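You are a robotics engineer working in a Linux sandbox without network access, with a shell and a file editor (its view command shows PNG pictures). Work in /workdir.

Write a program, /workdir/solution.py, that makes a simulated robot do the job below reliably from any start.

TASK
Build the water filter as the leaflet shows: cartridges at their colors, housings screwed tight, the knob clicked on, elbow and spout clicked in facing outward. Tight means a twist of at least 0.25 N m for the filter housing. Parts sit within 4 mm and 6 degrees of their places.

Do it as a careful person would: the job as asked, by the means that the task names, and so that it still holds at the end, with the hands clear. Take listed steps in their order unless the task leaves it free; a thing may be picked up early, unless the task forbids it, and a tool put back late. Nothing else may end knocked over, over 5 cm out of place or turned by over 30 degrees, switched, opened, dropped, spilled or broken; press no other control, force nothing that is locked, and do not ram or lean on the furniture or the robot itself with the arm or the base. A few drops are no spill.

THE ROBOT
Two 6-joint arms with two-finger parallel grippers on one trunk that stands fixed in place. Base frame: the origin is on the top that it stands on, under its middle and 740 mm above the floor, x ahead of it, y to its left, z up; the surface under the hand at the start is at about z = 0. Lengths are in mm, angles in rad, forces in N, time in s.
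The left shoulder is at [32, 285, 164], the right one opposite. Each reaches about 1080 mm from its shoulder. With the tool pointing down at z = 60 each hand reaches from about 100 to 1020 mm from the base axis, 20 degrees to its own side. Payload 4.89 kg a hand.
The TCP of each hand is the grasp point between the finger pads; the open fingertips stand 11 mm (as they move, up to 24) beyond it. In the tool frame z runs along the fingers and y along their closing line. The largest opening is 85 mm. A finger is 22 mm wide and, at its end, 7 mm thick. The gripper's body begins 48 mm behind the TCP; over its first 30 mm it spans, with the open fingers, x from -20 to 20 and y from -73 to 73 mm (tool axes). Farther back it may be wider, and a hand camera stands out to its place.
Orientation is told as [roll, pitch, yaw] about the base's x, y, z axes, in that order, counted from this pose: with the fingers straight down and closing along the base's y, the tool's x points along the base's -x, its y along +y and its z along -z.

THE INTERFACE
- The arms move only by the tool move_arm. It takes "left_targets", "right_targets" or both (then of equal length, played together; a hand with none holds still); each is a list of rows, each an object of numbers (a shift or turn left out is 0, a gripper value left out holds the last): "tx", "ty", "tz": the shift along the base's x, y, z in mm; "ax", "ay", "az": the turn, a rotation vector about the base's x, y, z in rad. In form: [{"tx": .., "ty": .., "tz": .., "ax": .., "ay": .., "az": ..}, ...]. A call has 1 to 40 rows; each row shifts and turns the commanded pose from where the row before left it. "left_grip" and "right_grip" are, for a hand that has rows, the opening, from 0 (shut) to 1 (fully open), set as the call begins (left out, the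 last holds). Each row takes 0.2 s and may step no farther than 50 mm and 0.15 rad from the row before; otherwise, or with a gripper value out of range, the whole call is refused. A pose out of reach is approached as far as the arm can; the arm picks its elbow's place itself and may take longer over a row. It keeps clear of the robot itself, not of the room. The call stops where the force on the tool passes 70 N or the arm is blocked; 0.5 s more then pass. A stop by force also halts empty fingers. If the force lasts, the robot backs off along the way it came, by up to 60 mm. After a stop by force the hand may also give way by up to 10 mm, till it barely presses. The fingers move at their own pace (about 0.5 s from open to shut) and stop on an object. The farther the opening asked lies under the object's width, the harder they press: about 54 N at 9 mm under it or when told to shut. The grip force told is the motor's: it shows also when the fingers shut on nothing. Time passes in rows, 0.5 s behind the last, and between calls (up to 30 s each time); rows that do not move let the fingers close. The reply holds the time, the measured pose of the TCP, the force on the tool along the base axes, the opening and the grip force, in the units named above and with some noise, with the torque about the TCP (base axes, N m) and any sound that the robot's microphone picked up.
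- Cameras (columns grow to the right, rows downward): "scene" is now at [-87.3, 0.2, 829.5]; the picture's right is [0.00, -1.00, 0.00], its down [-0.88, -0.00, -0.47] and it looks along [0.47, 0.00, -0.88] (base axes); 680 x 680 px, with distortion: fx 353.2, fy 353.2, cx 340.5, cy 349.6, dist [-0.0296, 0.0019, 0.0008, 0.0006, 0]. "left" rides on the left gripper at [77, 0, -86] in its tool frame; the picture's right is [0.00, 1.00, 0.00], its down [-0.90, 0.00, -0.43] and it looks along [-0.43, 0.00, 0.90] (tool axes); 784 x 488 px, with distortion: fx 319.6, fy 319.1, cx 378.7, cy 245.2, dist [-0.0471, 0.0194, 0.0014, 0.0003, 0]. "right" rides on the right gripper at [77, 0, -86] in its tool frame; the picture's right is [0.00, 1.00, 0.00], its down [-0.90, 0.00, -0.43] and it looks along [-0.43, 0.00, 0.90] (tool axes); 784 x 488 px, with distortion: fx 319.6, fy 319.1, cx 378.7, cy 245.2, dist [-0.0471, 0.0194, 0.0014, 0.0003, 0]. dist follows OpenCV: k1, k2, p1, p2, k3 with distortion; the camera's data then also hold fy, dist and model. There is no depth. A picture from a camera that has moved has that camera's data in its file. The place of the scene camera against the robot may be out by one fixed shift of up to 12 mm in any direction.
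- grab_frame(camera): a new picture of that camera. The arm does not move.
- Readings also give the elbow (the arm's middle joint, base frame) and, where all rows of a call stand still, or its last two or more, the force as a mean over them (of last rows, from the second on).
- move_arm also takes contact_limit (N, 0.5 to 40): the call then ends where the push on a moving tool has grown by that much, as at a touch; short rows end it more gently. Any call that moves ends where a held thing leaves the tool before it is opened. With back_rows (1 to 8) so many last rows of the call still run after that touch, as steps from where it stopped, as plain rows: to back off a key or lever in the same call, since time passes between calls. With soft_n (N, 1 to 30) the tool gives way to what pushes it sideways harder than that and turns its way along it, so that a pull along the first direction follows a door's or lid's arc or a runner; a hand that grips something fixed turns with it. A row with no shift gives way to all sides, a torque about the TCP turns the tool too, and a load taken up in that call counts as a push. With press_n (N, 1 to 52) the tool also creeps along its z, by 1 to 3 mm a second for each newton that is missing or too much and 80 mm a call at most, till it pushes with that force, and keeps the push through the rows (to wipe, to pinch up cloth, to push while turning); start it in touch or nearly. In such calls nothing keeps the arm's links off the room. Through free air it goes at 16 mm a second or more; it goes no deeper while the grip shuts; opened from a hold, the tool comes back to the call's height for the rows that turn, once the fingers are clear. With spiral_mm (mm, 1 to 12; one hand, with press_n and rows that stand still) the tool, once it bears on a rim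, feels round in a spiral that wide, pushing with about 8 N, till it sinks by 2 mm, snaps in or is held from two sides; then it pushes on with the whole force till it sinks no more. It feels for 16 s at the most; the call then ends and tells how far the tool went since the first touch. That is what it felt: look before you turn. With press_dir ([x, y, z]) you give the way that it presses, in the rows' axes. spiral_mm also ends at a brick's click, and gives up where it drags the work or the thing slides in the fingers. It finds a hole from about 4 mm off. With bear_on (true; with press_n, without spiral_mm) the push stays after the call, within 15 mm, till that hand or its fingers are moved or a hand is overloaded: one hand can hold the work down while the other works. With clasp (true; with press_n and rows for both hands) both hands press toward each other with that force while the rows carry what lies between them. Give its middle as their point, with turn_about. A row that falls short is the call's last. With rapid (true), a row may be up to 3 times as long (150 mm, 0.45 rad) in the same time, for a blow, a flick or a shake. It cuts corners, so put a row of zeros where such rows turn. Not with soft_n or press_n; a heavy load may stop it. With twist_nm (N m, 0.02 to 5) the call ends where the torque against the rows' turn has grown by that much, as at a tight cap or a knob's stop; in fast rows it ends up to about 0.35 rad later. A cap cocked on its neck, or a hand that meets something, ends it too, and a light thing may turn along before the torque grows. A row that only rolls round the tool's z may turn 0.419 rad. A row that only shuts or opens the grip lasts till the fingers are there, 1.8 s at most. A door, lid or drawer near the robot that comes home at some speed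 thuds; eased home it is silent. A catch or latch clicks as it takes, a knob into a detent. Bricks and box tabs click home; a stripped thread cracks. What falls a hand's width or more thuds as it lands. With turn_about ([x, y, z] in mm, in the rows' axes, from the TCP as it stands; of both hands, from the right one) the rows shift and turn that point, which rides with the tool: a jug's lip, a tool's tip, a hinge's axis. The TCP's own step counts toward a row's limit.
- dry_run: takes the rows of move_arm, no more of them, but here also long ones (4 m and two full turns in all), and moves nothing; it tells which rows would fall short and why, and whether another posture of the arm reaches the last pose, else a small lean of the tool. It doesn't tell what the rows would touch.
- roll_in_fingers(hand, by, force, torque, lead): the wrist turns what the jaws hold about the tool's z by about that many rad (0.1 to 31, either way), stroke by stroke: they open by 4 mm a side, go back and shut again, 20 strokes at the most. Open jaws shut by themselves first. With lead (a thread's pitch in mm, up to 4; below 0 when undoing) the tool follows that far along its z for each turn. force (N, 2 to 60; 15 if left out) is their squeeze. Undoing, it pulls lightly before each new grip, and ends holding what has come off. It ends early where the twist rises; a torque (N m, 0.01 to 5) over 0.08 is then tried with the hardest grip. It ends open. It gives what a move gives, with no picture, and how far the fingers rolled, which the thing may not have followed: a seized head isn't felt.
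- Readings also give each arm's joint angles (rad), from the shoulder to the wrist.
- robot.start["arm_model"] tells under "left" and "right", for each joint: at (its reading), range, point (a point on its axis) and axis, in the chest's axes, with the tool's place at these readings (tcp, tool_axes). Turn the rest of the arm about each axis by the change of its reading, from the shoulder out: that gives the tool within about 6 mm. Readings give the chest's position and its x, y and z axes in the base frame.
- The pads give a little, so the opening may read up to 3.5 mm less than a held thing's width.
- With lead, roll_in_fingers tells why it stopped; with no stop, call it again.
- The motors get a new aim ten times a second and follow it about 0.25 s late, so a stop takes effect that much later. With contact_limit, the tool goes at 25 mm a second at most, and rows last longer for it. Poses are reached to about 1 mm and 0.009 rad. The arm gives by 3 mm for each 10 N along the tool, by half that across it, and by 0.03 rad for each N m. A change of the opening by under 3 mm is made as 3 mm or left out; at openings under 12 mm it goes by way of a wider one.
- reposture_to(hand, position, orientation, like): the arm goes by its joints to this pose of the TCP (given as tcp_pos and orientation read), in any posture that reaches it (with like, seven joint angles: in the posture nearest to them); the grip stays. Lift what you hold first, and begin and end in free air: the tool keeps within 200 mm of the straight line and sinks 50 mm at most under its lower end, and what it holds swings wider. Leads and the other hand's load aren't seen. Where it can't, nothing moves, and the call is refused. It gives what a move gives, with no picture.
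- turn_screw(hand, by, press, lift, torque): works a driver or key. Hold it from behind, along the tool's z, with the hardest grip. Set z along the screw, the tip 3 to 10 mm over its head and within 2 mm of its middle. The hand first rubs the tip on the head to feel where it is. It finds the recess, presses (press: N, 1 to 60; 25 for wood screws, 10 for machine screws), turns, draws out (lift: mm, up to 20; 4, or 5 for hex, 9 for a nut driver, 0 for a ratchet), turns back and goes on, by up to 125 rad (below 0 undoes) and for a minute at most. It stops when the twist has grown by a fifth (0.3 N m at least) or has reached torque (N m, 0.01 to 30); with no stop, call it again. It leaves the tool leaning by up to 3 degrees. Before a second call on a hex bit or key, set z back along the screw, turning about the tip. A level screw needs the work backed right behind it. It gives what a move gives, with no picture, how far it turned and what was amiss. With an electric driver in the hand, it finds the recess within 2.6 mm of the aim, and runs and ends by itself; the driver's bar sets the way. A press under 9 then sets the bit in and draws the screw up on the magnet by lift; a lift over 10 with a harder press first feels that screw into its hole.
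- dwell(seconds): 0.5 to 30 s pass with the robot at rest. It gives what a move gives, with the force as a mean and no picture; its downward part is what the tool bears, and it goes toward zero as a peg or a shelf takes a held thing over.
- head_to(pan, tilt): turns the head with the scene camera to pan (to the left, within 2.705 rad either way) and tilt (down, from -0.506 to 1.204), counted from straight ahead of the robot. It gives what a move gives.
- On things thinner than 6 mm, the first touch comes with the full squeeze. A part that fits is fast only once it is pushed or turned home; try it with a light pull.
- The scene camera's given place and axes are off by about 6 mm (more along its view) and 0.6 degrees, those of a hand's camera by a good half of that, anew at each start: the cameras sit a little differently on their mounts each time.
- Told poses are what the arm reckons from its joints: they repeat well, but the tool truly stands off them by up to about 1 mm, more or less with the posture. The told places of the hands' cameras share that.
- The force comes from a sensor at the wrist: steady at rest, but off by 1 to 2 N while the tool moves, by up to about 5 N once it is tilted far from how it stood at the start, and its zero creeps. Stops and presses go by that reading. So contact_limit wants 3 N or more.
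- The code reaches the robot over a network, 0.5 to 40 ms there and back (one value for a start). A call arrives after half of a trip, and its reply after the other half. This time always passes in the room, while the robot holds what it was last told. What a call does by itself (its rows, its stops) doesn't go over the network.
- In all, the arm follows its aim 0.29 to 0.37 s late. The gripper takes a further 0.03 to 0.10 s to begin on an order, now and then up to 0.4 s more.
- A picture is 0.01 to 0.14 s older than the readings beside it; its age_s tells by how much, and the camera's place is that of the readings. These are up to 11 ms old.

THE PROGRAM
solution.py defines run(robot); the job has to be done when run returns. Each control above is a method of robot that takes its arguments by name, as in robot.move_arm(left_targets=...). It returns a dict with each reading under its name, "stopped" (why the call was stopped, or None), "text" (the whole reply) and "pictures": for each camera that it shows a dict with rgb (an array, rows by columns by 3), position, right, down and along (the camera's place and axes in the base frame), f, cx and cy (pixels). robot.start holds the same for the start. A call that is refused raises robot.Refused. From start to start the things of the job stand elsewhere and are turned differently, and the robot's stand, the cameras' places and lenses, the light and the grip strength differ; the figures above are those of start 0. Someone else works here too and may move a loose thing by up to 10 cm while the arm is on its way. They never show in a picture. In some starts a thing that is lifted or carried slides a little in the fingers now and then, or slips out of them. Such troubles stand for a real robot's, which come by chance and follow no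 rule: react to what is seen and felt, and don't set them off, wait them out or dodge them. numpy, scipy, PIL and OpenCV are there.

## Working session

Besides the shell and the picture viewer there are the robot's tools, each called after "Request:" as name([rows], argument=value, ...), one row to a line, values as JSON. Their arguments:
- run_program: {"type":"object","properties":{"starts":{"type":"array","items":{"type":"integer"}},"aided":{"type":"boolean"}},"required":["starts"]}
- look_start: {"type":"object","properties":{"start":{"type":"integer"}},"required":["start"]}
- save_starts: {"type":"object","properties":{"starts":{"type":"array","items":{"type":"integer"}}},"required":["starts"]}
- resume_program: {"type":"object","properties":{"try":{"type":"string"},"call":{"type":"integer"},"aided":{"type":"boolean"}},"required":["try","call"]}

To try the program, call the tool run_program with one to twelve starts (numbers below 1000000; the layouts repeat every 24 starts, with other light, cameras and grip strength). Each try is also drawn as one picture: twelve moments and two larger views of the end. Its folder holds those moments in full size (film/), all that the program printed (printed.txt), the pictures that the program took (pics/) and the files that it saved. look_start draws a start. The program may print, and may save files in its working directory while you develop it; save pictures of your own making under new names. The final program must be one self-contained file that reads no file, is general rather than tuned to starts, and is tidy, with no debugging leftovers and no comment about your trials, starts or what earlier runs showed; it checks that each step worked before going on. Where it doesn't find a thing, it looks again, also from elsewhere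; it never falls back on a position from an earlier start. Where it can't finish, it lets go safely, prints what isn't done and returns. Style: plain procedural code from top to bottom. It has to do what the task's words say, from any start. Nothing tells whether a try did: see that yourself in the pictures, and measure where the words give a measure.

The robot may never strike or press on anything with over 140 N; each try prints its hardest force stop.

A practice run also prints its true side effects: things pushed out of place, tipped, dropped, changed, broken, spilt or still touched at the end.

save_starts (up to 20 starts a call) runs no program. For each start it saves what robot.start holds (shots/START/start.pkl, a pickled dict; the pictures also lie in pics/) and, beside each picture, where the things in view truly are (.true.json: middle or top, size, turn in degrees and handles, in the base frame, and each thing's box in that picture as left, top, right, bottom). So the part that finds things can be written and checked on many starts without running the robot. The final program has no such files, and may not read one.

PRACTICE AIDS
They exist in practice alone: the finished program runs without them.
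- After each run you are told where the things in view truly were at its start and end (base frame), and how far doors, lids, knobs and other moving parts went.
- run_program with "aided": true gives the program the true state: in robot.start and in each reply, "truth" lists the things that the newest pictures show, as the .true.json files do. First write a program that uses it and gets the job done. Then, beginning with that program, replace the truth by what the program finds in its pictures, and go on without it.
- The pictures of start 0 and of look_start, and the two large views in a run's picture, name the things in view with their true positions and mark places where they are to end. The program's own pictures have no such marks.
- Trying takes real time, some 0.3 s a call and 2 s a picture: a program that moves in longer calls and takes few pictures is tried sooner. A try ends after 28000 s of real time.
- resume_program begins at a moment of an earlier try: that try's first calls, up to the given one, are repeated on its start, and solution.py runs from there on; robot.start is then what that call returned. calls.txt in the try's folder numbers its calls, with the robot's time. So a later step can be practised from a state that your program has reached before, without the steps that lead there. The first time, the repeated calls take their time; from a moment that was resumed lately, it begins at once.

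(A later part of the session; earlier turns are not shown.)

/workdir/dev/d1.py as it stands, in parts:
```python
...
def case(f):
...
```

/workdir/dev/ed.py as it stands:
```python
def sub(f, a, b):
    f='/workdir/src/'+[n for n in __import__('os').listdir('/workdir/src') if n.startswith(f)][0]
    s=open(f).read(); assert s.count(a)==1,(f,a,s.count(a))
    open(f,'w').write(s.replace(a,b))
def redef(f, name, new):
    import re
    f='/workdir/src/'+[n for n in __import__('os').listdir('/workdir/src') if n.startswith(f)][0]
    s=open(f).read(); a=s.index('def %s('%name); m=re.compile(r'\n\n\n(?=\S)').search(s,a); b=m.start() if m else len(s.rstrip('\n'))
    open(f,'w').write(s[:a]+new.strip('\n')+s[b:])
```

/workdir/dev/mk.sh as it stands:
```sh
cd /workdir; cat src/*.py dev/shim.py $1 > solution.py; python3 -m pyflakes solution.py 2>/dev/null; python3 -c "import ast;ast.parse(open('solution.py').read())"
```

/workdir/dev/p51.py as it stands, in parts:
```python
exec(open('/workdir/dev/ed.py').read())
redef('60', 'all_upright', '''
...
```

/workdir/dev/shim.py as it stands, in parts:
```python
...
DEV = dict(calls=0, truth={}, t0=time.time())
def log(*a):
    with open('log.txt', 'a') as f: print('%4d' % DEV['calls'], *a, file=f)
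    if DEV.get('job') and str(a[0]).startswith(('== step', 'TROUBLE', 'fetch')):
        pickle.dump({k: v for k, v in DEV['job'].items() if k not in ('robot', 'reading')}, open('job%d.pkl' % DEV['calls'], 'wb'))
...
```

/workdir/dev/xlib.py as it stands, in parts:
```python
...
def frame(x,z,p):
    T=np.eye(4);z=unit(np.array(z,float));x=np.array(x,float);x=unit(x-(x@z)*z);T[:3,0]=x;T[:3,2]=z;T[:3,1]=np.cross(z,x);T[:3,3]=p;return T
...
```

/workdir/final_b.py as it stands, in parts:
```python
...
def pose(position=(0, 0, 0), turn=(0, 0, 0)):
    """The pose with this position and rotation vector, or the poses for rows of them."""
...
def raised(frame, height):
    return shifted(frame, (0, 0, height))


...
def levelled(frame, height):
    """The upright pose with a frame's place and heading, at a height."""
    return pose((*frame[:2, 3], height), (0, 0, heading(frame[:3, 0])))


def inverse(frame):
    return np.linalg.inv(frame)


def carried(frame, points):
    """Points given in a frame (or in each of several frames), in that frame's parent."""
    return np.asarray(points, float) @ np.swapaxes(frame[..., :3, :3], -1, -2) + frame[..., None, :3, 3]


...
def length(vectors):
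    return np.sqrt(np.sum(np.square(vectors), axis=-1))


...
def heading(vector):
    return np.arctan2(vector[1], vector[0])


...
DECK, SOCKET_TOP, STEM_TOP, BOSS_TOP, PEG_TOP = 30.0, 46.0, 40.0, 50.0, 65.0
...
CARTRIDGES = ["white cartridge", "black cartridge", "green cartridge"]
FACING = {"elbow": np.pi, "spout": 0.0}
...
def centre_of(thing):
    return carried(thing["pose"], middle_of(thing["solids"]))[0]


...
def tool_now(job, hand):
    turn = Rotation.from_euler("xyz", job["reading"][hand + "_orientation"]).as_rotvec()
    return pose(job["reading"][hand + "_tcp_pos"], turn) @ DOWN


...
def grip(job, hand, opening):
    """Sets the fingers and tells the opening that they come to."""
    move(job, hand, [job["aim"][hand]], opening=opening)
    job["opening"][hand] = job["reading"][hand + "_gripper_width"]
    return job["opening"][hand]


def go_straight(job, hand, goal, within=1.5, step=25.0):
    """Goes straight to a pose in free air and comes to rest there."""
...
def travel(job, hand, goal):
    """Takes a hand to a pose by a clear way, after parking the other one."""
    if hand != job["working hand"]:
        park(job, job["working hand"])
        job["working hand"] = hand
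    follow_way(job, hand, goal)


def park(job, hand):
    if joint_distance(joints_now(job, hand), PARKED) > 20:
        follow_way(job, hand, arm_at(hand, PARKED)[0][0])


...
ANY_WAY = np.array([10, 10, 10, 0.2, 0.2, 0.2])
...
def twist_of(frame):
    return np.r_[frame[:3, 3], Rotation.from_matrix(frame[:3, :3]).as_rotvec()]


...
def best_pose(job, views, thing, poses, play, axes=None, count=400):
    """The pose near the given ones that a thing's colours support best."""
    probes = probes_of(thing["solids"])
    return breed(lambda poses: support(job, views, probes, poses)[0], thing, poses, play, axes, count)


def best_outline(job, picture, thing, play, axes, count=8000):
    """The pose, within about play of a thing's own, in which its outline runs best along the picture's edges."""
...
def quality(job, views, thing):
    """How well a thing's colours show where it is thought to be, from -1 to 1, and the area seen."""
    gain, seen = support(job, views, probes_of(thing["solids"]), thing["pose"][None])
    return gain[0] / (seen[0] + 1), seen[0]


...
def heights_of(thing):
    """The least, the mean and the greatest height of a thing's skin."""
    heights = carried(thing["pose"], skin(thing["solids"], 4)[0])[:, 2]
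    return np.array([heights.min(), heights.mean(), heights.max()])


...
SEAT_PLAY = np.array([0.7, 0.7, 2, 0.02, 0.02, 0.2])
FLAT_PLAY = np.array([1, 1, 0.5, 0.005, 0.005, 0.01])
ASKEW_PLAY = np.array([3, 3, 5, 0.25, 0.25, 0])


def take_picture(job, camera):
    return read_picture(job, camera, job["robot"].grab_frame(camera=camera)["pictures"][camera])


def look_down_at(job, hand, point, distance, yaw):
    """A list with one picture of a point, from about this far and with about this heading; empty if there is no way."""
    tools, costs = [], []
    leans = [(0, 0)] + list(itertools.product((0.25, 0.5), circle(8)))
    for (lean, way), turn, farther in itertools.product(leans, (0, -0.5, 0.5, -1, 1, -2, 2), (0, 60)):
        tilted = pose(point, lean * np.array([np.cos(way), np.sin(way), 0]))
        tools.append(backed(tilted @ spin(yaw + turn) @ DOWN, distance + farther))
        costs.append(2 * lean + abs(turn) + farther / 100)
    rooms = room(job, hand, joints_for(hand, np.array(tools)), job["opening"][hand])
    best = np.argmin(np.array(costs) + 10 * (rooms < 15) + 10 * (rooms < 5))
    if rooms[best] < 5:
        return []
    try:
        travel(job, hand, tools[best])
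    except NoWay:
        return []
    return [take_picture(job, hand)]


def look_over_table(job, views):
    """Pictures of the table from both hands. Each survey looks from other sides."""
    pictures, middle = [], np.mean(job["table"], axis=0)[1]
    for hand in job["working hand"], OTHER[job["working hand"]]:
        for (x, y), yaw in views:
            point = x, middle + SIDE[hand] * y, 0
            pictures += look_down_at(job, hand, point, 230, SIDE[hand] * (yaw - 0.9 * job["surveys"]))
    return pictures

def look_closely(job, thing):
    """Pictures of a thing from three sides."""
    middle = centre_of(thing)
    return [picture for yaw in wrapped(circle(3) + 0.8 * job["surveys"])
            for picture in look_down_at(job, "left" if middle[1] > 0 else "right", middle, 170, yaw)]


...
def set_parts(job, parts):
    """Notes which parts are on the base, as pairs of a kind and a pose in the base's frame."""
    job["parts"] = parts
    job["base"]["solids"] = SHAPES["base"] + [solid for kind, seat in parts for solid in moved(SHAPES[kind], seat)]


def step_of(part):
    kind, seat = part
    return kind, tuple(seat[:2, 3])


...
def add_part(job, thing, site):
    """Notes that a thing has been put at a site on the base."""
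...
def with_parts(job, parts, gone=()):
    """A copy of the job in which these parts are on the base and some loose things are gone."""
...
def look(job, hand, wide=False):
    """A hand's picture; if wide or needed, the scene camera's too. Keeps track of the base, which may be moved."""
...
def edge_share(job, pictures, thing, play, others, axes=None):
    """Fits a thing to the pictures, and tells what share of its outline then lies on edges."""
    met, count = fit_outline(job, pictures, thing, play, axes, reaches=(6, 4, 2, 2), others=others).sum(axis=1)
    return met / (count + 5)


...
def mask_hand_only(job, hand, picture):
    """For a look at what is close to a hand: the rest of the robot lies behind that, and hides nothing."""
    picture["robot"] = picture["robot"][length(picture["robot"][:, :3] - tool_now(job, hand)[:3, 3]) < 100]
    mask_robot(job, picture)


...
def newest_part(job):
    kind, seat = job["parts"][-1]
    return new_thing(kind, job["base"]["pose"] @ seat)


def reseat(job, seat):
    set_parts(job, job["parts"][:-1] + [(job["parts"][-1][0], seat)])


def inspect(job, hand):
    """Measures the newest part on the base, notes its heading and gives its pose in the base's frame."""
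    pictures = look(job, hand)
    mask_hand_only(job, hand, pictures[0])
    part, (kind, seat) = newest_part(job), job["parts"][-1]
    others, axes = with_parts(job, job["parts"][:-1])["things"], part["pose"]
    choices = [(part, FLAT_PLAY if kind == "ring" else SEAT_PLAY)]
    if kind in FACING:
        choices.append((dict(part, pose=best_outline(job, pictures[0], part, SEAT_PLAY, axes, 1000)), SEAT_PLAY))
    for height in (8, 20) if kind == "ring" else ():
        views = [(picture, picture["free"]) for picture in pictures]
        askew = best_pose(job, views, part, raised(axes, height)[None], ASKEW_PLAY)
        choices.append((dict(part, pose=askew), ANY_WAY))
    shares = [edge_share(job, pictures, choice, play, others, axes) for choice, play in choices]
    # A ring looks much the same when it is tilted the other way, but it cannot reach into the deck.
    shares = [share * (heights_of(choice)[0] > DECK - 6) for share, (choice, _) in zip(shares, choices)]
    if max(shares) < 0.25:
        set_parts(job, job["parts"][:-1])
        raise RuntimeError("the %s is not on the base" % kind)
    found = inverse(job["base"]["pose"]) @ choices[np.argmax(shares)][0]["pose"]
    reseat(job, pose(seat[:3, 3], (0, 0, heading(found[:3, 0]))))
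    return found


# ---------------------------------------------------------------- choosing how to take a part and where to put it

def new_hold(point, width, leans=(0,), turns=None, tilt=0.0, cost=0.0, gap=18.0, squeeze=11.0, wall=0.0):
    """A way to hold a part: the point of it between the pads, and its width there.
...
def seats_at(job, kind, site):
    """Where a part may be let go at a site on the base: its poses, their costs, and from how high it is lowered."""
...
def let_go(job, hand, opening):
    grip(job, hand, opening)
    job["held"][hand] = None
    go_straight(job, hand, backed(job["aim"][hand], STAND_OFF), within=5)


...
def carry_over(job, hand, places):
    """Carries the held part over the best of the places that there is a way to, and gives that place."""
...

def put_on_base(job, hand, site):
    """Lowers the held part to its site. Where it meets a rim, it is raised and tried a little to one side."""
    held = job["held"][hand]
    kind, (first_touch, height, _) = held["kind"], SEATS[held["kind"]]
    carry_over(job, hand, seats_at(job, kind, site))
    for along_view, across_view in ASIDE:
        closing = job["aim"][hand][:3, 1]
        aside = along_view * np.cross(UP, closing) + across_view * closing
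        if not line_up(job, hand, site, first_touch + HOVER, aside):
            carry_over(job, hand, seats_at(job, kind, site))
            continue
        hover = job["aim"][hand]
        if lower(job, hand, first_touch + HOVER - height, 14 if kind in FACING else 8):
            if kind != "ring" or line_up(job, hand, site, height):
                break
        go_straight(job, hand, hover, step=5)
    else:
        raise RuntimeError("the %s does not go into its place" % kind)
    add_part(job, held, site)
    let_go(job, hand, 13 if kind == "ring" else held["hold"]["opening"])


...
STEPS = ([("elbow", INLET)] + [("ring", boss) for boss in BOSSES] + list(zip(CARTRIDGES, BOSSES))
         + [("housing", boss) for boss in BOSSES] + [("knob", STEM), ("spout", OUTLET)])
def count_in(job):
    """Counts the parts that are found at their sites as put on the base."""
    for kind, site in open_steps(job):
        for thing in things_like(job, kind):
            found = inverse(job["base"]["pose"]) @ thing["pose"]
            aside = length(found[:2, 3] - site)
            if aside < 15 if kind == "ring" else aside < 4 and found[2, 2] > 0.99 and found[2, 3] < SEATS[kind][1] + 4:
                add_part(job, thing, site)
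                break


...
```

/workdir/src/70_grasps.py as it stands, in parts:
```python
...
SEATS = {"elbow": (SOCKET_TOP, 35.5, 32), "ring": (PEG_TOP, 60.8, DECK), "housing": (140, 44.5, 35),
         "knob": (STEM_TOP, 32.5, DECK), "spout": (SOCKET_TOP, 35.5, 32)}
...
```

```bash
cd /workdir && python3 - <<'E'
exec(open('/workdir/dev/ed.py').read())
redef('60','inspect','''def inspect(job, hand):
    """Measures the newest part on the base, notes its heading and gives its pose in the base's frame."""
    pictures = look(job, hand)
    mask_hand_only(job, hand, pictures[0])
    views = [(picture, picture["free"]) for picture in pictures]
    part, (kind, seat) = newest_part(job), job["parts"][-1]
    others, axes = with_parts(job, job["parts"][:-1])["things"], part["pose"]
    choices = [(part, FLAT_PLAY if kind == "ring" else SEAT_PLAY)]
    if kind in FACING:
        choices.append((dict(part, pose=best_outline(job, pictures[0], part, SEAT_PLAY, axes, 1000)), SEAT_PLAY))
    for height in (8, 20) if kind == "ring" else ():
        askew = best_pose(job, views, part, raised(axes, height)[None], ASKEW_PLAY)
        choices.append((dict(part, pose=askew), ANY_WAY))
    shares = [edge_share(job, pictures, choice, play, others, axes) for choice, play in choices]
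    # A ring looks much the same when it is tilted the other way, but it cannot reach into the deck.
    shares = [share * (heights_of(choice)[0] > DECK - 6) for share, (choice, _) in zip(shares, choices)]
    best = choices[np.argmax(shares)][0]
    found = inverse(job["base"]["pose"]) @ best["pose"]
    log("  inspect", kind, np.array(shares), *[twist_of(inverse(axes) @ t[0]["pose"]) * (1, 1, 1, 57, 57, 57) for t in choices], "colour %.2f" % quality(job, views, best)[0])
    # A bare boss has edges much like those of a ring, so a ring has to show its colour as well.
    if (max(shares) < LEAST_SHARES.get(kind, 0.25) or length((found - seat)[:2, 3]) > ROUND_BOSS
            or kind == "ring" and quality(job, views, best)[0] < 0.1):
        set_parts(job, job["parts"][:-1])
        raise RuntimeError("the %s is not in its place" % kind)
    reseat(job, pose(seat[:3, 3], (0, 0, heading(found[:3, 0]))))
    return found
''')
sub('60','''ASKEW_PLAY = np.array([3, 3, 5, 0.25, 0.25, 0])
''','''ASKEW_PLAY = np.array([3, 3, 5, 0.25, 0.25, 0])
# A ring whose middle is farther than this from its boss's does not hang round the boss.
ROUND_BOSS = 8.0
# How much of their outline has to show for the parts that no click and no twist vouch for.
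LEAST_SHARES = dict.fromkeys(["ring"] + CARTRIDGES, 0.44)
''')
sub('60','''def look_down_at(job, hand, point, distance, yaw):
    """A list with one picture of a point, from about this far and with about this heading; empty if there is no way."""''','''def hover_over(job, hand, point, distance, yaw):
    """Aims a hand at a point, from about this far and with about this heading. False if there is no way."""''')
sub('60','''    if rooms[best] < 5:
        return []
    try:
        travel(job, hand, tools[best])
    except NoWay:
        return []
    return [take_picture(job, hand)]
''','''    if rooms[best] < 5:
        return False
    try:
        travel(job, hand, tools[best])
    except NoWay:
        return False
    return True


def look_down_at(job, hand, point, distance, yaw):
    """A list with one picture of a point; empty if there is no way."""
    return [take_picture(job, hand)] if hover_over(job, hand, point, distance, yaw) else []


def hand_near(point):
    return "left" if point[1] > 0 else "right"
''')
sub('60','look_down_at(job, "left" if middle[1] > 0 else "right", middle, 170, yaw)','look_down_at(job, hand_near(middle), middle, 170, yaw)')
sub('90','''        put_on_base(job, hand, site)
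    set_parts(job, sorted(job["parts"], key=lambda part: step_of(part) == step))
''','''        put_on_base(job, hand, site)
    else:
        set_parts(job, sorted(job["parts"], key=lambda part: step_of(part) == step))
        middle = centre_of(newest_part(job))
        hover_over(job, hand_near(middle), middle, 120, 0)
''')
sub('90','if aside < 15 if kind == "ring" else aside < 4 and found[2, 2] > 0.99 and found[2, 3] < SEATS[kind][1] + 4:',
 '''stands = aside < 4 and found[2, 2] > 0.99 and found[2, 3] < SEATS[kind][1] + 4
            if stands or kind == "ring" and aside < ROUND_BOSS:''')
E
python3 - <<'E'
import glob,re,numpy as np
v=[]
for d in glob.glob('/workdir/runs/0[45]*/log.txt'):
    if int(d.split('/')[3][:3])<47: continue
    for l in open(d):
        if 'inspect ring' in l:
            a=[np.array(x.split(),float) for x in re.findall(r'\[(.*?)\]',l)];f=a[1+np.argmax(a[0])]
            v.append((round(np.hypot(*f[:2]),1),round(f[2]),round(np.hypot(*f[3:5])),d.split('/')[3],l.split()[0]))
print(sorted(v)[-14:])
E
grep -n "def plan_drag" -B2 -A45 src/70_grasps.py; grep -n "^GRIPS" -B12 -A22 src/70_grasps.py
```

```text
[(np.float64(2.3), 5, 3, '059_start411', '206'), (np.float64(2.4), 5, 6, '059_start404', '144'), (np.float64(2.5), 5, 3, '058_start402', '156'), (np.float64(2.5), 5, 5, '059_start410', '147'), (np.float64(2.7), 9, 4, '047_start47', '206'), (np.float64(2.8), 7, 3, '058_start406', '137'), (np.float64(2.9), 6, 2, '058_start406', '157'), (np.float64(2.9), 6, 2, '059_start412', '175'), (np.float64(2.9), 18, 24, '058_start408', '172'), (np.float64(3.1), 5, 6, '058_start408', '191'), (np.float64(6.4), 14, 31, '055_start215', '203'), (np.float64(6.6), 14, 31, '055_start215', '200'), (np.float64(6.9), 12, 28, '049_start35', '133'), (np.float64(7.1), 13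, 30, '049_start35', '136')]
233-
234-
235:def plan_drag(job, rings):
236-    """The hand, the ring, the pose of shut fingertips inside it and its shift, for the best way to drag one.
237-
238-    A corner of the fingertips leads, and it is their lowest point, so that they do not ride up on the ring.
239-    """
240-    lean, way, side, flip = combinations(np.arange(5) * 0.12, np.arange(5) * np.pi / 8, (-1, 1), circle(2))
241-    tilted = spin(0.6 * side) @ pose(turn=lean[:, None] * np.c_[np.sin(side * way), np.cos(side * way), 0 * way])
242-    plans = []
243-    for ring, hand in itertools.product(rings, SIDE):
244-        rest = rest_under(job, ring)
245-        for shift in drags_of(job, ring):
246-            middle = ring["pose"][:3, 3] * (1, 1, rest is not None) + 5 * ring["leans"] * unit(shift)
247-            middles = pose(middle + np.outer(1 + 13 * lean, UP))
248-            tools = backed(middles @ spin(heading(shift)) @ tilted @ spin(flip) @ DOWN, fingertip(0))
249-            ends = shifted(tools, shift + DRAG_SLACK * unit(shift))
250-            stations = [backed(tools, STAND_OFF), backed(tools, 45), tools,
251-                        shifted(tools, shift / 2), ends, backed(ends, STAND_OFF)]
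252-            costs = 15 * lean + length(shift) / 100 + miss_costs(tools, job["misses"])
253-            merits = merit_of(room_along(job, hand, stations, 0, skip=[ring, rest]), costs)
254-            plans.append((merits.max(), hand, ring, tools[np.argmax(merits)], shift))
255-    return best_plan(plans)
256-
257-
258-def nudge_spots(points, ahead):
259-    """Where fingertips may start to shift a part with these skin points: on its top, or low or high behind it."""
260-    middle = points.mean(axis=0)
261-    in_line = points[np.abs((points - middle) @ np.cross(UP, ahead)) < 12]
262-    spots = [(points[np.argmax(points[:, 2] - length((points - middle + 9 * ahead)[:, :2]))], 0.0, 6.0)]
263-    for share, slack in itertools.product((0.25, 0.6), (5.0, 12.0)):
264-        height = in_line[:, 2].min() + share * min(np.ptp(in_line[:, 2]), 60)
265-        back = np.min((in_line[in_line[:, 2] >= height] - middle) @ ahead) - 11 - slack
266-        spots.append((np.append((middle + back * ahead)[:2], height), slack, 2 * share))
267-    return spots
268-
269-
270-def plan_nudge(job, thing):
271-    """The hand, the pose of shut fingertips, their shift and their spot, for the best way to push a part clear."""
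272-    points, others = carried(thing["pose"], skin(thing["solids"], 5)[0]), besides(job["things"], thing) + job["walls"]
273-    lean, way, turn = combinations((0, 0.3, 0.6, 0.9), circle(8), circle(4))
274-    tilted = pose(turn=lean[:, None] * np.c_[np.cos(way), np.sin(way), 0 * way]) @ spin(turn) @ DOWN
275-    # The fingertips' lowest edge is what comes to a spot.
276-    corners = tip_corners(tilted, 0)
277-    lowest = corners[..., 2:] < corners[..., 2:].min(axis=1, keepdims=True) + 1
278-    tilted = shifted(tilted, -np.sum(corners * lowest, axis=1) / lowest.sum(axis=1))
279-    plans = []
280-    for angle, far in itertools.product(circle(12) + heading(thing["pose"][:3, 2]), (25, 45)):
8-    The tool leans from the part's axis (tilted for a piece that lies across it) and stands round it by
9-    the given angles, by any if there are none. The fingers open by the gap and shut by the squeeze.
10-    With wall, their very tips pinch a wall that is so far from the point.
11-    """
12-    return dict(frame=pose(point) @ pitch(tilt), width=width, leans=leans, turns=turns, cost=cost,
13-                opening=width + gap, shut=max(width - squeeze, 0), wall=wall)
14-
15-
16-RING_WALL, PAD_HALF, PAD_DEPTH = 23.3, 11.0, 13.0
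17-LEANS = (0, 0.35, 0.6, 0.8, 1.0, 1.2, 1.4, 1.57, 1.8, 2.05, 2.35)
18-SQUARE = (np.pi / 2, -np.pi / 2)
19-# The holds by which parts are brought to the base.
20:GRIPS = {"elbow": [new_hold((9.7, 0, 33), 40, LEANS[2:], SQUARE)],
21-         "ring": [new_hold((0, 0, 2.5), 7.3, gap=12.7, wall=RING_WALL)],
22-         "housing": [new_hold((0, 0, 99), 53.6, LEANS)],
23-         "knob": [new_hold((0, 0, 16.5), 26.8, LEANS)],
24-         "spout": [new_hold((0, 0, 55), 16.8, LEANS[3:]), new_hold((0, 0, 72), 16.8, LEANS[3:], cost=1)]}
25:GRIPS.update({kind: [new_hold((0, 0, 71), 36.4, LEANS, squeeze=9)] for kind in CARTRIDGES})
26-# Further holds that will do to move a part out of a tight spot.
27-SPARE_GRIPS = {"elbow": [new_hold((0, 0, 22.5), 45, LEANS[3:], SQUARE, np.pi / 2, 1, gap=14),
28-                         new_hold((0, 0, 13), 22, LEANS[6:9], cost=2, gap=14),
29-                         new_hold((0, 0, 44), 21.6, LEANS[5:10], cost=2, gap=12)],
30-               "knob": [new_hold((0, 0, height), 26.8, LEANS, cost=2, gap=12) for height in (1, 27)],
31-               "ring": [new_hold((0, 0, 2.5), 6, np.linspace(-0.6, 1.2, 7), cost=1, gap=14, wall=RING_WALL + 0.5)],
32-               "housing": [new_hold((0, 0, height), 51.6, LEANS[3:], cost=1) for height in (38, 70)],
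33-               "spout": [new_hold((0, 0, 34), 16.8, LEANS[5:], cost=1, gap=12),
34-                         new_hold((0, 0, 108), 8, LEANS[5:], cost=2, gap=14),
35-                         new_hold((33, 0, 156), 8, LEANS[5:], SQUARE, np.pi / 2, 3, gap=14)]}
36-SPARE_GRIPS.update({kind: [new_hold((0, 0, 45), 35.8, LEANS[3:], cost=1, squeeze=9)] for kind in CARTRIDGES})
37-# The holds from above that turn parts on the base, and the one that presses the spout, just over its shoulder.
38-TOP_GRIPS = {"elbow": new_hold((0, 0, 33), 22, turns=(0,)), "housing": new_hold((0, 0, 104), 53.6),
39-             "spout": new_hold((9, 0, 133), 8, turns=(0,), gap=20)}
40-PRESSING_GRIP = new_hold((-3, 0, 106), 8, turns=(0,), gap=20)
41-# The heights over the table at which a part's foot first meets the base or what is on it, is let go, and ends.
42-SEATS = {"elbow": (SOCKET_TOP, 35.5, 32), "ring": (PEG_TOP, 60.8, DECK), "housing": (140, 44.5, 35),
43-         "knob": (STEM_TOP, 32.5, DECK), "spout": (SOCKET_TOP, 35.5, 32)}
44-SEATS.update({kind: (PEG_TOP, 50, 50) for kind in CARTRIDGES})
45-HOVER, STAND_OFF, LIFT, DRAG_SLACK = 8.0, 90.0, 35.0, 9.0
46-TABLE_MIDDLE = np.array([380.0, 0.0, 0.0])
47-LEAST_ROOM, GOOD_ROOM, BEST_MERIT, FAIR_MERIT = 2.0, 7.0, 8.6, 7.0
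```

```bash
cd /workdir && python3 - <<'E'
exec(open('/workdir/dev/ed.py').read())
sub('60','''# A ring whose middle is farther than this from its boss's does not hang round the boss.
ROUND_BOSS = 8.0
''','')
sub('60','> ROUND_BOSS','> 20')
sub('90','aside < ROUND_BOSS','aside < 15')
E
cat > dev/x11.py <<'E'

# rings let go badly over their bosses; the program is told of it in every other case. Stops after the rings.
class Enough(Exception): pass
_do_step, _run, _put = do_step, run, put_on_base
def put_on_base(job, hand, site):
    held = job['held'][hand]
    if held['kind'] != 'ring' or site in DEV.setdefault('dropped', []): return _put(job, hand, site)
    DEV['dropped'].append(site)
    rng = np.random.default_rng(int(abs(job['base']['pose'][0, 3] * 1e4)))
    carry_over(job, hand, seats_at(job, 'ring', site))
    far, way, high = rng.uniform(5, 26), rng.uniform(0, 6.28), rng.uniform(75, 105)
    seat = levelled(tool_now(job, hand) @ held['in hand'], high)
    seat[:2, 3] = carried(job['base']['pose'], (*site, 0))[0][:2] + far * np.array([np.cos(way), np.sin(way)])
    go_straight(job, hand, seat @ inverse(held['in hand']))
    told = rng.random() < 0.5
    log('DROP ring', round(far), round(high), 'told' if told else 'untold')
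    if told:
        grip(job, hand, 13); job['held'][hand] = None
        raise RuntimeError('dropped on purpose')
    add_part(job, held, site)
    let_go(job, hand, 13)
def do_step(job, step):
    if STEPS.index(step) == 4: raise Enough
    _do_step(job, step)
_make_way = make_way
def make_way(job):
    if not job['parts']:
        keep = STEPS[1:]; del STEPS[1:]
        try: _make_way(job)
        finally: STEPS.extend(keep)
def run(robot):
    try: _run(robot)
    except Enough:
        print('stopped after the rings')
        for hand in DEV['job']['working hand'],: park(DEV['job'], hand)
E
sh dev/mk.sh dev/x11.py; git status 2>/dev/null | head -1
```

```text
(no output)
```

Request:
run_program(starts=[414,415,416,417,418,419,420,421], aided=true)

```text
start 414: the program ran to its end; ended at 1647 s after 786 calls; force stops 0; side effects: none; picture: runs/061_start414/film.png
truly, at the start (base frame, mm): water filter base middle [253.0, -201.0, 33.0], turned -14.0 degrees; seal ring middle [285.0, -377.0, 15.0], turned -92.0 degrees; white filter cartridge middle [212.0, 80.0, 45.0], turned -36.0 degrees; seal ring middle [281.0, -461.0, 15.0], turned -92.0 degrees; black filter cartridge middle [137.0, 150.0, 45.0], turned -10.0 degrees; seal ring middle [278.0, -545.0, 15.0], turned -92.0 degrees; green filter cartridge middle [264.0, 217.0, 45.0], turned -151.0 degrees; filter housing middle [335.0, 36.0, 28.0], turned 43.0 degrees; filter housing middle [372.0, 158.0, 28.0], turned -173.0 degrees; filter housing middle [521.0, 144.0, 28.0], turned -18.0 degrees; inlet elbow middle [642.0, -412.0, 9.0], turned 114.0 degrees; flow knob middle [358.0, -414.0, 11.0], turned -63.0 degrees; filter spout middle [444.0, -587.0, 10.0], turned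 -132.0 degrees; water filter leaflet middle [587.0, -130.0, 133.0], turned -90.0 degrees
truly, at the end (base frame, mm): water filter base middle [256.0, -200.0, 33.0], turned -14.0 degrees; seal ring middle [334.0, -220.0, 33.0], turned -18.0 degrees; white filter cartridge middle [212.0, 80.0, 45.0], turned -36.0 degrees; seal ring middle [292.0, -230.0, 43.0], turned -55.0 degrees; black filter cartridge middle [137.0, 150.0, 45.0], turned -10.0 degrees; seal ring middle [159.0, -177.0, 33.0], turned 14.0 degrees; green filter cartridge middle [264.0, 217.0, 45.0], turned -151.0 degrees; filter housing middle [335.0, 36.0, 28.0], turned 43.0 degrees; filter housing middle [372.0, 158.0, 28.0], turned -173.0 degrees; filter housing middle [521.0, 144.0, 28.0], turned -18.0 degrees; inlet elbow middle [90.0, -158.0, 55.0], turned -15.0 degrees; flow knob middle [358.0, -414.0, 11.0], turned -63.0 degrees; filter spout middle [444.0, -587.0, 10.0], turned -132.0 degrees
Trouble: dropped on purpose.
Trouble: dropped on purpose.
Trouble: a ring does not lie flat.
Trouble: the ring is not in its place.
Trouble: the ring does not come up.
Trouble: a ring does not lie flat.
stopped after the rings

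start 415: the program ran to its end; ended at 841 s after 291 calls; force stops 0; side effects: none; picture: runs/061_start415/film.png
truly, at the start (base frame, mm): water filter base middle [313.0, -71.0, 33.0], turned 4.0 degrees; seal ring middle [275.0, -350.0, 15.0], turned -96.0 degrees; white filter cartridge middle [177.0, 60.0, 45.0], turned -118.0 degrees; black filter cartridge middle [119.0, 194.0, 45.0], turned -172.0 degrees; green filter cartridge middle [237.0, 213.0, 45.0], turned 14.0 degrees; filter housing middle [320.0, 113.0, 28.0], turned 34.0 degrees; filter housing middle [357.0, 242.0, 28.0], turned -133.0 degrees; filter housing middle [452.0, 95.0, 28.0], turned -70.0 degrees; inlet elbow middle [551.0, -365.0, 9.0], turned 62.0 degrees; flow knob middle [453.0, -268.0, 11.0], turned -66.0 degrees; filter spout middle [603.0, -487.0, 10.0], turned -26.0 degrees; water filter leaflet middle [634.0, -91.0, 133.0], turned -89.0 degrees; spout holder middle [447.0, -445.0, 11.0], turned -90.0 degrees
truly, at the end (base frame, mm): water filter base middle [313.0, -71.0, 33.0], turned 4.0 degrees; seal ring middle [224.0, -66.0, 51.0], turned 78.0 degrees; white filter cartridge middle [177.0, 60.0, 45.0], turned -118.0 degrees; seal ring middle [266.0, -434.0, 15.0], turned -96.0 degrees; black filter cartridge middle [119.0, 194.0, 45.0], turned -172.0 degrees; seal ring middle [257.0, -518.0, 15.0], turned -96.0 degrees; green filter cartridge middle [237.0, 213.0, 45.0], turned 14.0 degrees; filter housing middle [320.0, 113.0, 28.0], turned 34.0 degrees; filter housing middle [357.0, 242.0, 28.0], turned -133.0 degrees; filter housing middle [452.0, 95.0, 28.0], turned -70.0 degrees; inlet elbow middle [143.0, -84.0, 55.0],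 turned 4.0 degrees; flow knob middle [453.0, -268.0, 11.0], turned -66.0 degrees; filter spout middle [603.0, -487.0, 10.0], turned -26.0 degrees
Trouble: the ring is not in its place.
Trouble: the ring is not in its place.
Trouble: the ring is not in its place.
Trouble: the ring is not in its place.
Trouble: the ring is not in its place.
Trouble: the ring is not in its place.
Trouble: the ring is not in its place.
Trouble: the ring is not in its place.
Not done: ring, ring, ring, white cartridge, black cartridge, green cartridge, housing, housing, housing, knob, spout

start 416: the program ran to its end; ended at 1222 s after 578 calls; force stops 0; side effects: none; picture: runs/061_start416/film.png
truly, at the start (base frame, mm): water filter base middle [276.0, -30.0, 33.0], turned -141.0 degrees; seal ring middle [155.0, -292.0, 15.0], turned -64.0 degrees; white filter cartridge middle [215.0, 268.0, 45.0], turned -78.0 degrees; seal ring middle [192.0, -368.0, 15.0], turned -64.0 degrees; black filter cartridge middle [200.0, 422.0, 45.0], turned 157.0 degrees; seal ring middle [229.0, -444.0, 15.0], turned -64.0 degrees; green filter cartridge middle [315.0, 337.0, 45.0], turned 85.0 degrees; filter housing middle [434.0, 244.0, 28.0], turned -130.0 degrees; filter housing middle [479.0, 379.0, 28.0], turned 122.0 degrees; filter housing middle [548.0, 264.0, 28.0], turned -64.0 degrees; inlet elbow middle [454.0, -238.0, 9.0], turned -15.0 degrees; flow knob middle [332.0, -258.0, 11.0], turned -162.0 degrees; filter spout middle [582.0, -399.0, 10.0], turned -58.0 degrees; water filter leaflet middle [621.0, -23.0, 133.0], turned -91.0 degrees; spout holder middle [447.0, -345.0, 11.0], turned -90.0 degrees
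truly, at the end (base frame, mm): water filter base middle [275.0, -31.0, 33.0], turned -141.0 degrees; seal ring middle [353.0, 32.0, 33.0], turned -143.0 degrees; white filter cartridge middle [215.0, 268.0, 45.0], turned -78.0 degrees; seal ring middle [284.0, -25.0, 33.0], turned -66.0 degrees; black filter cartridge middle [200.0, 422.0, 45.0], turned 157.0 degrees; seal ring middle [213.0, -80.0, 33.0], turned 117.0 degrees; green filter cartridge middle [315.0, 337.0, 45.0], turned 85.0 degrees; filter housing middle [434.0, 244.0, 28.0], turned -130.0 degrees; filter housing middle [479.0, 379.0, 28.0], turned 122.0 degrees; filter housing middle [548.0, 264.0, 28.0], turned -64.0 degrees; inlet elbow middle [408.0, 76.0, 55.0], turned -142.0 degrees; flow knob middle [332.0, -258.0, 11.0], turned -162.0 degrees; filter spout middle [582.0, -399.0, 10.0], turned -58.0 degrees
Trouble: dropped on purpose.
Trouble: dropped on purpose.
Trouble: the ring is not in its place.
Trouble: the ring is not in its place.
Trouble: a ring does not lie flat.
stopped after the rings

start 417: the program ran to its end; ended at 766 s after 310 calls; force stops 0; side effects: none; picture: runs/061_start417/film.png
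truly, at the start (base frame, mm): water filter base middle [307.0, 6.0, 33.0], turned -27.0 degrees; seal ring middle [269.0, -214.0, 15.0], turned -107.0 degrees; white filter cartridge middle [351.0, 250.0, 45.0], turned 30.0 degrees; seal ring middle [245.0, -295.0, 15.0], turned -107.0 degrees; black filter cartridge middle [332.0, 447.0, 45.0], turned 112.0 degrees; seal ring middle [221.0, -376.0, 15.0], turned -107.0 degrees; green filter cartridge middle [250.0, 423.0, 45.0], turned -23.0 degrees; filter housing middle [455.0, 218.0, 28.0], turned 165.0 degrees; filter housing middle [346.0, 375.0, 57.0], turned -87.0 degrees; filter housing middle [468.0, 374.0, 28.0], turned -30.0 degrees; inlet elbow middle [500.0, -320.0, 9.0], turned 35.0 degrees; flow knob middle [396.0, -181.0, 11.0], turned 65.0 degrees; filter spout middle [402.0, -453.0, 10.0], turned -77.0 degrees; water filter leaflet middle [610.0, -52.0, 133.0], turned -89.0 degrees; spout holder middle [386.0, -356.0, 11.0], turned -76.0 degrees; seal rest middle [245.0, -295.0, 6.0], turned -107.0 degrees
truly, at the end (base frame, mm): water filter base middle [308.0, 6.0, 33.0], turned -27.0 degrees; seal ring middle [219.0, 50.0, 33.0], turned 155.0 degrees; white filter cartridge middle [351.0, 250.0, 45.0], turned 30.0 degrees; seal ring middle [300.0, 10.0, 33.0], turned 138.0 degrees; black filter cartridge middle [332.0, 447.0, 45.0], turned 112.0 degrees; seal ring middle [381.0, -31.0, 33.0], turned 43.0 degrees; green filter cartridge middle [250.0, 423.0, 45.0], turned -23.0 degrees; filter housing middle [455.0, 218.0, 28.0], turned 165.0 degrees; filter housing middle [346.0, 375.0, 57.0], turned -87.0 degrees; filter housing middle [468.0, 374.0, 28.0], turned -30.0 degrees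; inlet elbow middle [156.0, 83.0, 55.0], turned -27.0 degrees; flow knob middle [396.0, -181.0, 11.0], turned 65.0 degrees; filter spout middle [402.0, -453.0, 10.0], turned -77.0 degrees
Trouble: the ring is not in its place.
Trouble: the left arm was stopped on its way.
Trouble: dropped on purpose.
stopped after the rings

start 418: the program ran to its end; ended at 1238 s after 475 calls; force stops 0; side effects: none; picture: runs/061_start418/film.png
truly, at the start (base frame, mm): water filter base middle [252.0, 68.0, 33.0], turned -122.0 degrees; seal ring middle [205.0, -182.0, 15.0], turned -97.0 degrees; seal ring middle [195.0, -266.0, 15.0], turned -97.0 degrees; seal ring middle [186.0, -349.0, 15.0], turned -97.0 degrees; green filter cartridge middle [312.0, 350.0, 45.0], turned -176.0 degrees; filter housing middle [407.0, 367.0, 57.0], turned -89.0 degrees; filter housing middle [371.0, 444.0, 57.0], turned -89.0 degrees; filter housing middle [500.0, 414.0, 28.0], turned -77.0 degrees; inlet elbow middle [470.0, -265.0, 9.0], turned 74.0 degrees; flow knob middle [477.0, -35.0, 11.0], turned -90.0 degrees; filter spout middle [382.0, -247.0, 10.0], turned -178.0 degrees; water filter leaflet middle [641.0, 90.0, 133.0], turned -90.0 degrees; spout holder middle [353.0, -278.0, 11.0], turned -99.0 degrees
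truly, at the end (base frame, mm): water filter base middle [251.0, 69.0, 33.0], turned -122.0 degrees; seal ring middle [303.0, 153.0, 33.0], turned 82.0 degrees; white filter cartridge middle [184.0, 335.0, 45.0], turned -46.0 degrees; seal ring middle [255.0, 77.0, 33.0], turned -161.0 degrees; black filter cartridge middle [341.0, 522.0, 45.0], turned -4.0 degrees; seal ring middle [208.0, 1.0, 33.0], turned 72.0 degrees; green filter cartridge middle [312.0, 350.0, 45.0], turned -176.0 degrees; filter housing middle [407.0, 367.0, 57.0], turned -89.0 degrees; filter housing middle [371.0, 444.0, 57.0], turned -89.0 degrees; filter housing middle [500.0, 414.0, 28.0], turned -77.0 degrees; inlet elbow middle [341.0, 214.0, 55.0], turned -122.0 degrees; flow knob middle [477.0, -35.0, 11.0], turned -90.0 degrees; filter spout middle [382.0, -247.0, 10.0], turned -178.0 degrees
Trouble: the right arm was stopped on its way.
Trouble: dropped on purpose.
Trouble: the ring does not come up.
Trouble: the ring is not in its place.
stopped after the rings

start 419: the program ran to its end; ended at 1094 s after 501 calls; force stops 0; side effects: none; picture: runs/061_start419/film.png
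truly, at the start (base frame, mm): water filter base middle [301.0, 101.0, 33.0], turned -67.0 degrees; seal ring middle [297.0, -143.0, 15.0], turned -99.0 degrees; white filter cartridge middle [237.0, 377.0, 45.0], turned -11.0 degrees; seal ring middle [283.0, -226.0, 15.0], turned -99.0 degrees; seal ring middle [269.0, -310.0, 15.0], turned -99.0 degrees; filter housing middle [389.0, 362.0, 57.0], turned -81.0 degrees; filter housing middle [384.0, 494.0, 57.0], turned -115.0 degrees; filter housing middle [498.0, 437.0, 28.0], turned -94.0 degrees; inlet elbow middle [392.0, -358.0, 9.0], turned 59.0 degrees; flow knob middle [382.0, -242.0, 11.0], turned 80.0 degrees; filter spout middle [423.0, -399.0, 10.0], turned 39.0 degrees; water filter leaflet middle [571.0, 69.0, 133.0], turned -93.0 degrees; spout holder middle [447.0, -245.0, 11.0], turned -90.0 degrees; seal rest middle [283.0, -226.0, 6.0], turned -99.0 degrees
truly, at the end (base frame, mm): water filter base middle [299.0, 102.0, 33.0], turned -68.0 degrees; seal ring middle [330.0, 29.0, 33.0], turned -133.0 degrees; white filter cartridge middle [237.0, 377.0, 45.0], turned -11.0 degrees; seal ring middle [296.0, 111.0, 33.0], turned 51.0 degrees; black filter cartridge middle [192.0, 462.0, 45.0], turned 89.0 degrees; seal ring middle [261.0, 195.0, 33.0], turned -122.0 degrees; green filter cartridge middle [266.0, 458.0, 45.0], turned -58.0 degrees; filter housing middle [389.0, 362.0, 57.0], turned -81.0 degrees; filter housing middle [384.0, 494.0, 57.0], turned -115.0 degrees; filter housing middle [498.0, 437.0, 28.0], turned -94.0 degrees; inlet elbow middle [234.0, 260.0, 55.0], turned -68.0 degrees; flow knob middle [382.0, -242.0, 11.0], turned 80.0 degrees; filter spout middle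 [423.0, -399.0, 10.0], turned 39.0 degrees
Trouble: dropped on purpose.
Trouble: a ring does not lie flat.
Trouble: the ring is not in its place.
Trouble: dropped on purpose.
stopped after the rings

start 420: the program ran to its end; ended at 871 s after 367 calls; force stops 0; side effects: none; picture: runs/061_start420/film.png
truly, at the start (base frame, mm): water filter base middle [280.0, 139.0, 33.0], turned 35.0 degrees; seal ring middle [207.0, -160.0, 15.0], turned -127.0 degrees; seal ring middle [156.0, -227.0, 15.0], turned -127.0 degrees; black filter cartridge middle [222.0, 507.0, 45.0], turned 170.0 degrees; seal ring middle [104.0, -294.0, 15.0], turned -127.0 degrees; filter housing middle [319.0, 359.0, 28.0], turned -11.0 degrees; filter housing middle [371.0, 466.0, 57.0], turned -80.0 degrees; filter housing middle [435.0, 364.0, 28.0], turned 96.0 degrees; inlet elbow middle [642.0, -122.0, 9.0], turned -78.0 degrees; flow knob middle [442.0, -129.0, 11.0], turned 71.0 degrees; filter spout middle [454.0, -334.0, 10.0], turned 74.0 degrees; water filter leaflet middle [614.0, 134.0, 133.0], turned -81.0 degrees; spout holder middle [466.0, -248.0, 11.0], turned -104.0 degrees
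truly, at the end (base frame, mm): water filter base middle [279.0, 137.0, 33.0], turned 35.0 degrees; seal ring middle [197.0, 78.0, 33.0], turned 97.0 degrees; white filter cartridge middle [191.0, 372.0, 45.0], turned -95.0 degrees; seal ring middle [270.0, 131.0, 33.0], turned -16.0 degrees; black filter cartridge middle [222.0, 507.0, 45.0], turned 170.0 degrees; seal ring middle [344.0, 185.0, 33.0], turned -126.0 degrees; green filter cartridge middle [297.0, 440.0, 45.0], turned -167.0 degrees; filter housing middle [319.0, 359.0, 28.0], turned -11.0 degrees; filter housing middle [371.0, 466.0, 57.0], turned -80.0 degrees; filter housing middle [435.0, 364.0, 28.0], turned 96.0 degrees; inlet elbow middle [139.0, 38.0, 55.0], turned 35.0 degrees; flow knob middle [442.0, -129.0, 11.0], turned 71.0 degrees; filter spout middle [454.0, -334.0, 10.0], turned 74.0 degrees
Trouble: dropped on purpose.
Trouble: dropped on purpose.
Trouble: the left arm was stopped on its way.
stopped after the rings

start 421: the program ran to its end; ended at 922 s after 409 calls; force stops 0; side effects: none; picture: runs/061_start421/film.png
truly, at the start (base frame, mm): water filter base middle [246.0, -143.0, 33.0], turned 141.0 degrees; seal ring middle [259.0, -411.0, 15.0], turned -65.0 degrees; white filter cartridge middle [108.0, 88.0, 45.0], turned 120.0 degrees; seal ring middle [296.0, -487.0, 15.0], turned -65.0 degrees; black filter cartridge middle [189.0, 228.0, 45.0], turned 148.0 degrees; seal ring middle [332.0, -563.0, 15.0], turned -65.0 degrees; green filter cartridge middle [183.0, 320.0, 45.0], turned 58.0 degrees; filter housing middle [330.0, 198.0, 28.0], turned -61.0 degrees; filter housing middle [435.0, 277.0, 28.0], turned -95.0 degrees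; filter housing middle [540.0, 236.0, 28.0], turned 75.0 degrees; inlet elbow middle [566.0, -394.0, 9.0], turned -78.0 degrees; flow knob middle [372.0, -333.0, 11.0], turned 94.0 degrees; filter spout middle [478.0, -435.0, 19.0], turned -163.0 degrees; water filter leaflet middle [579.0, -84.0, 133.0], turned -96.0 degrees; spout holder middle [447.0, -445.0, 11.0], turned -90.0 degrees; seal rest middle [296.0, -487.0, 6.0], turned -65.0 degrees
truly, at the end (base frame, mm): water filter base middle [247.0, -147.0, 33.0], turned 141.0 degrees; seal ring middle [185.0, -96.0, 33.0], turned 126.0 degrees; white filter cartridge middle [108.0, 88.0, 45.0], turned 120.0 degrees; seal ring middle [255.0, -153.0, 33.0], turned 33.0 degrees; black filter cartridge middle [189.0, 228.0, 45.0], turned 148.0 degrees; seal ring middle [325.0, -210.0, 33.0], turned -173.0 degrees; green filter cartridge middle [183.0, 320.0, 45.0], turned 58.0 degrees; filter housing middle [330.0, 198.0, 28.0], turned -61.0 degrees; filter housing middle [435.0, 277.0, 28.0], turned -95.0 degrees; filter housing middle [540.0, 236.0, 28.0], turned 75.0 degrees; inlet elbow middle [379.0, -256.0, 55.0], turned 140.0 degrees; flow knob middle [372.0, -333.0, 11.0], turned 94.0 degrees; filter spout middle [478.0, -435.0, 19.0], turned -163.0 degrees
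Trouble: dropped on purpose.
Trouble: the ring is not in its place.
Trouble: the ring is not in its place.
Trouble: the ring does not come up.
stopped after the rings
```

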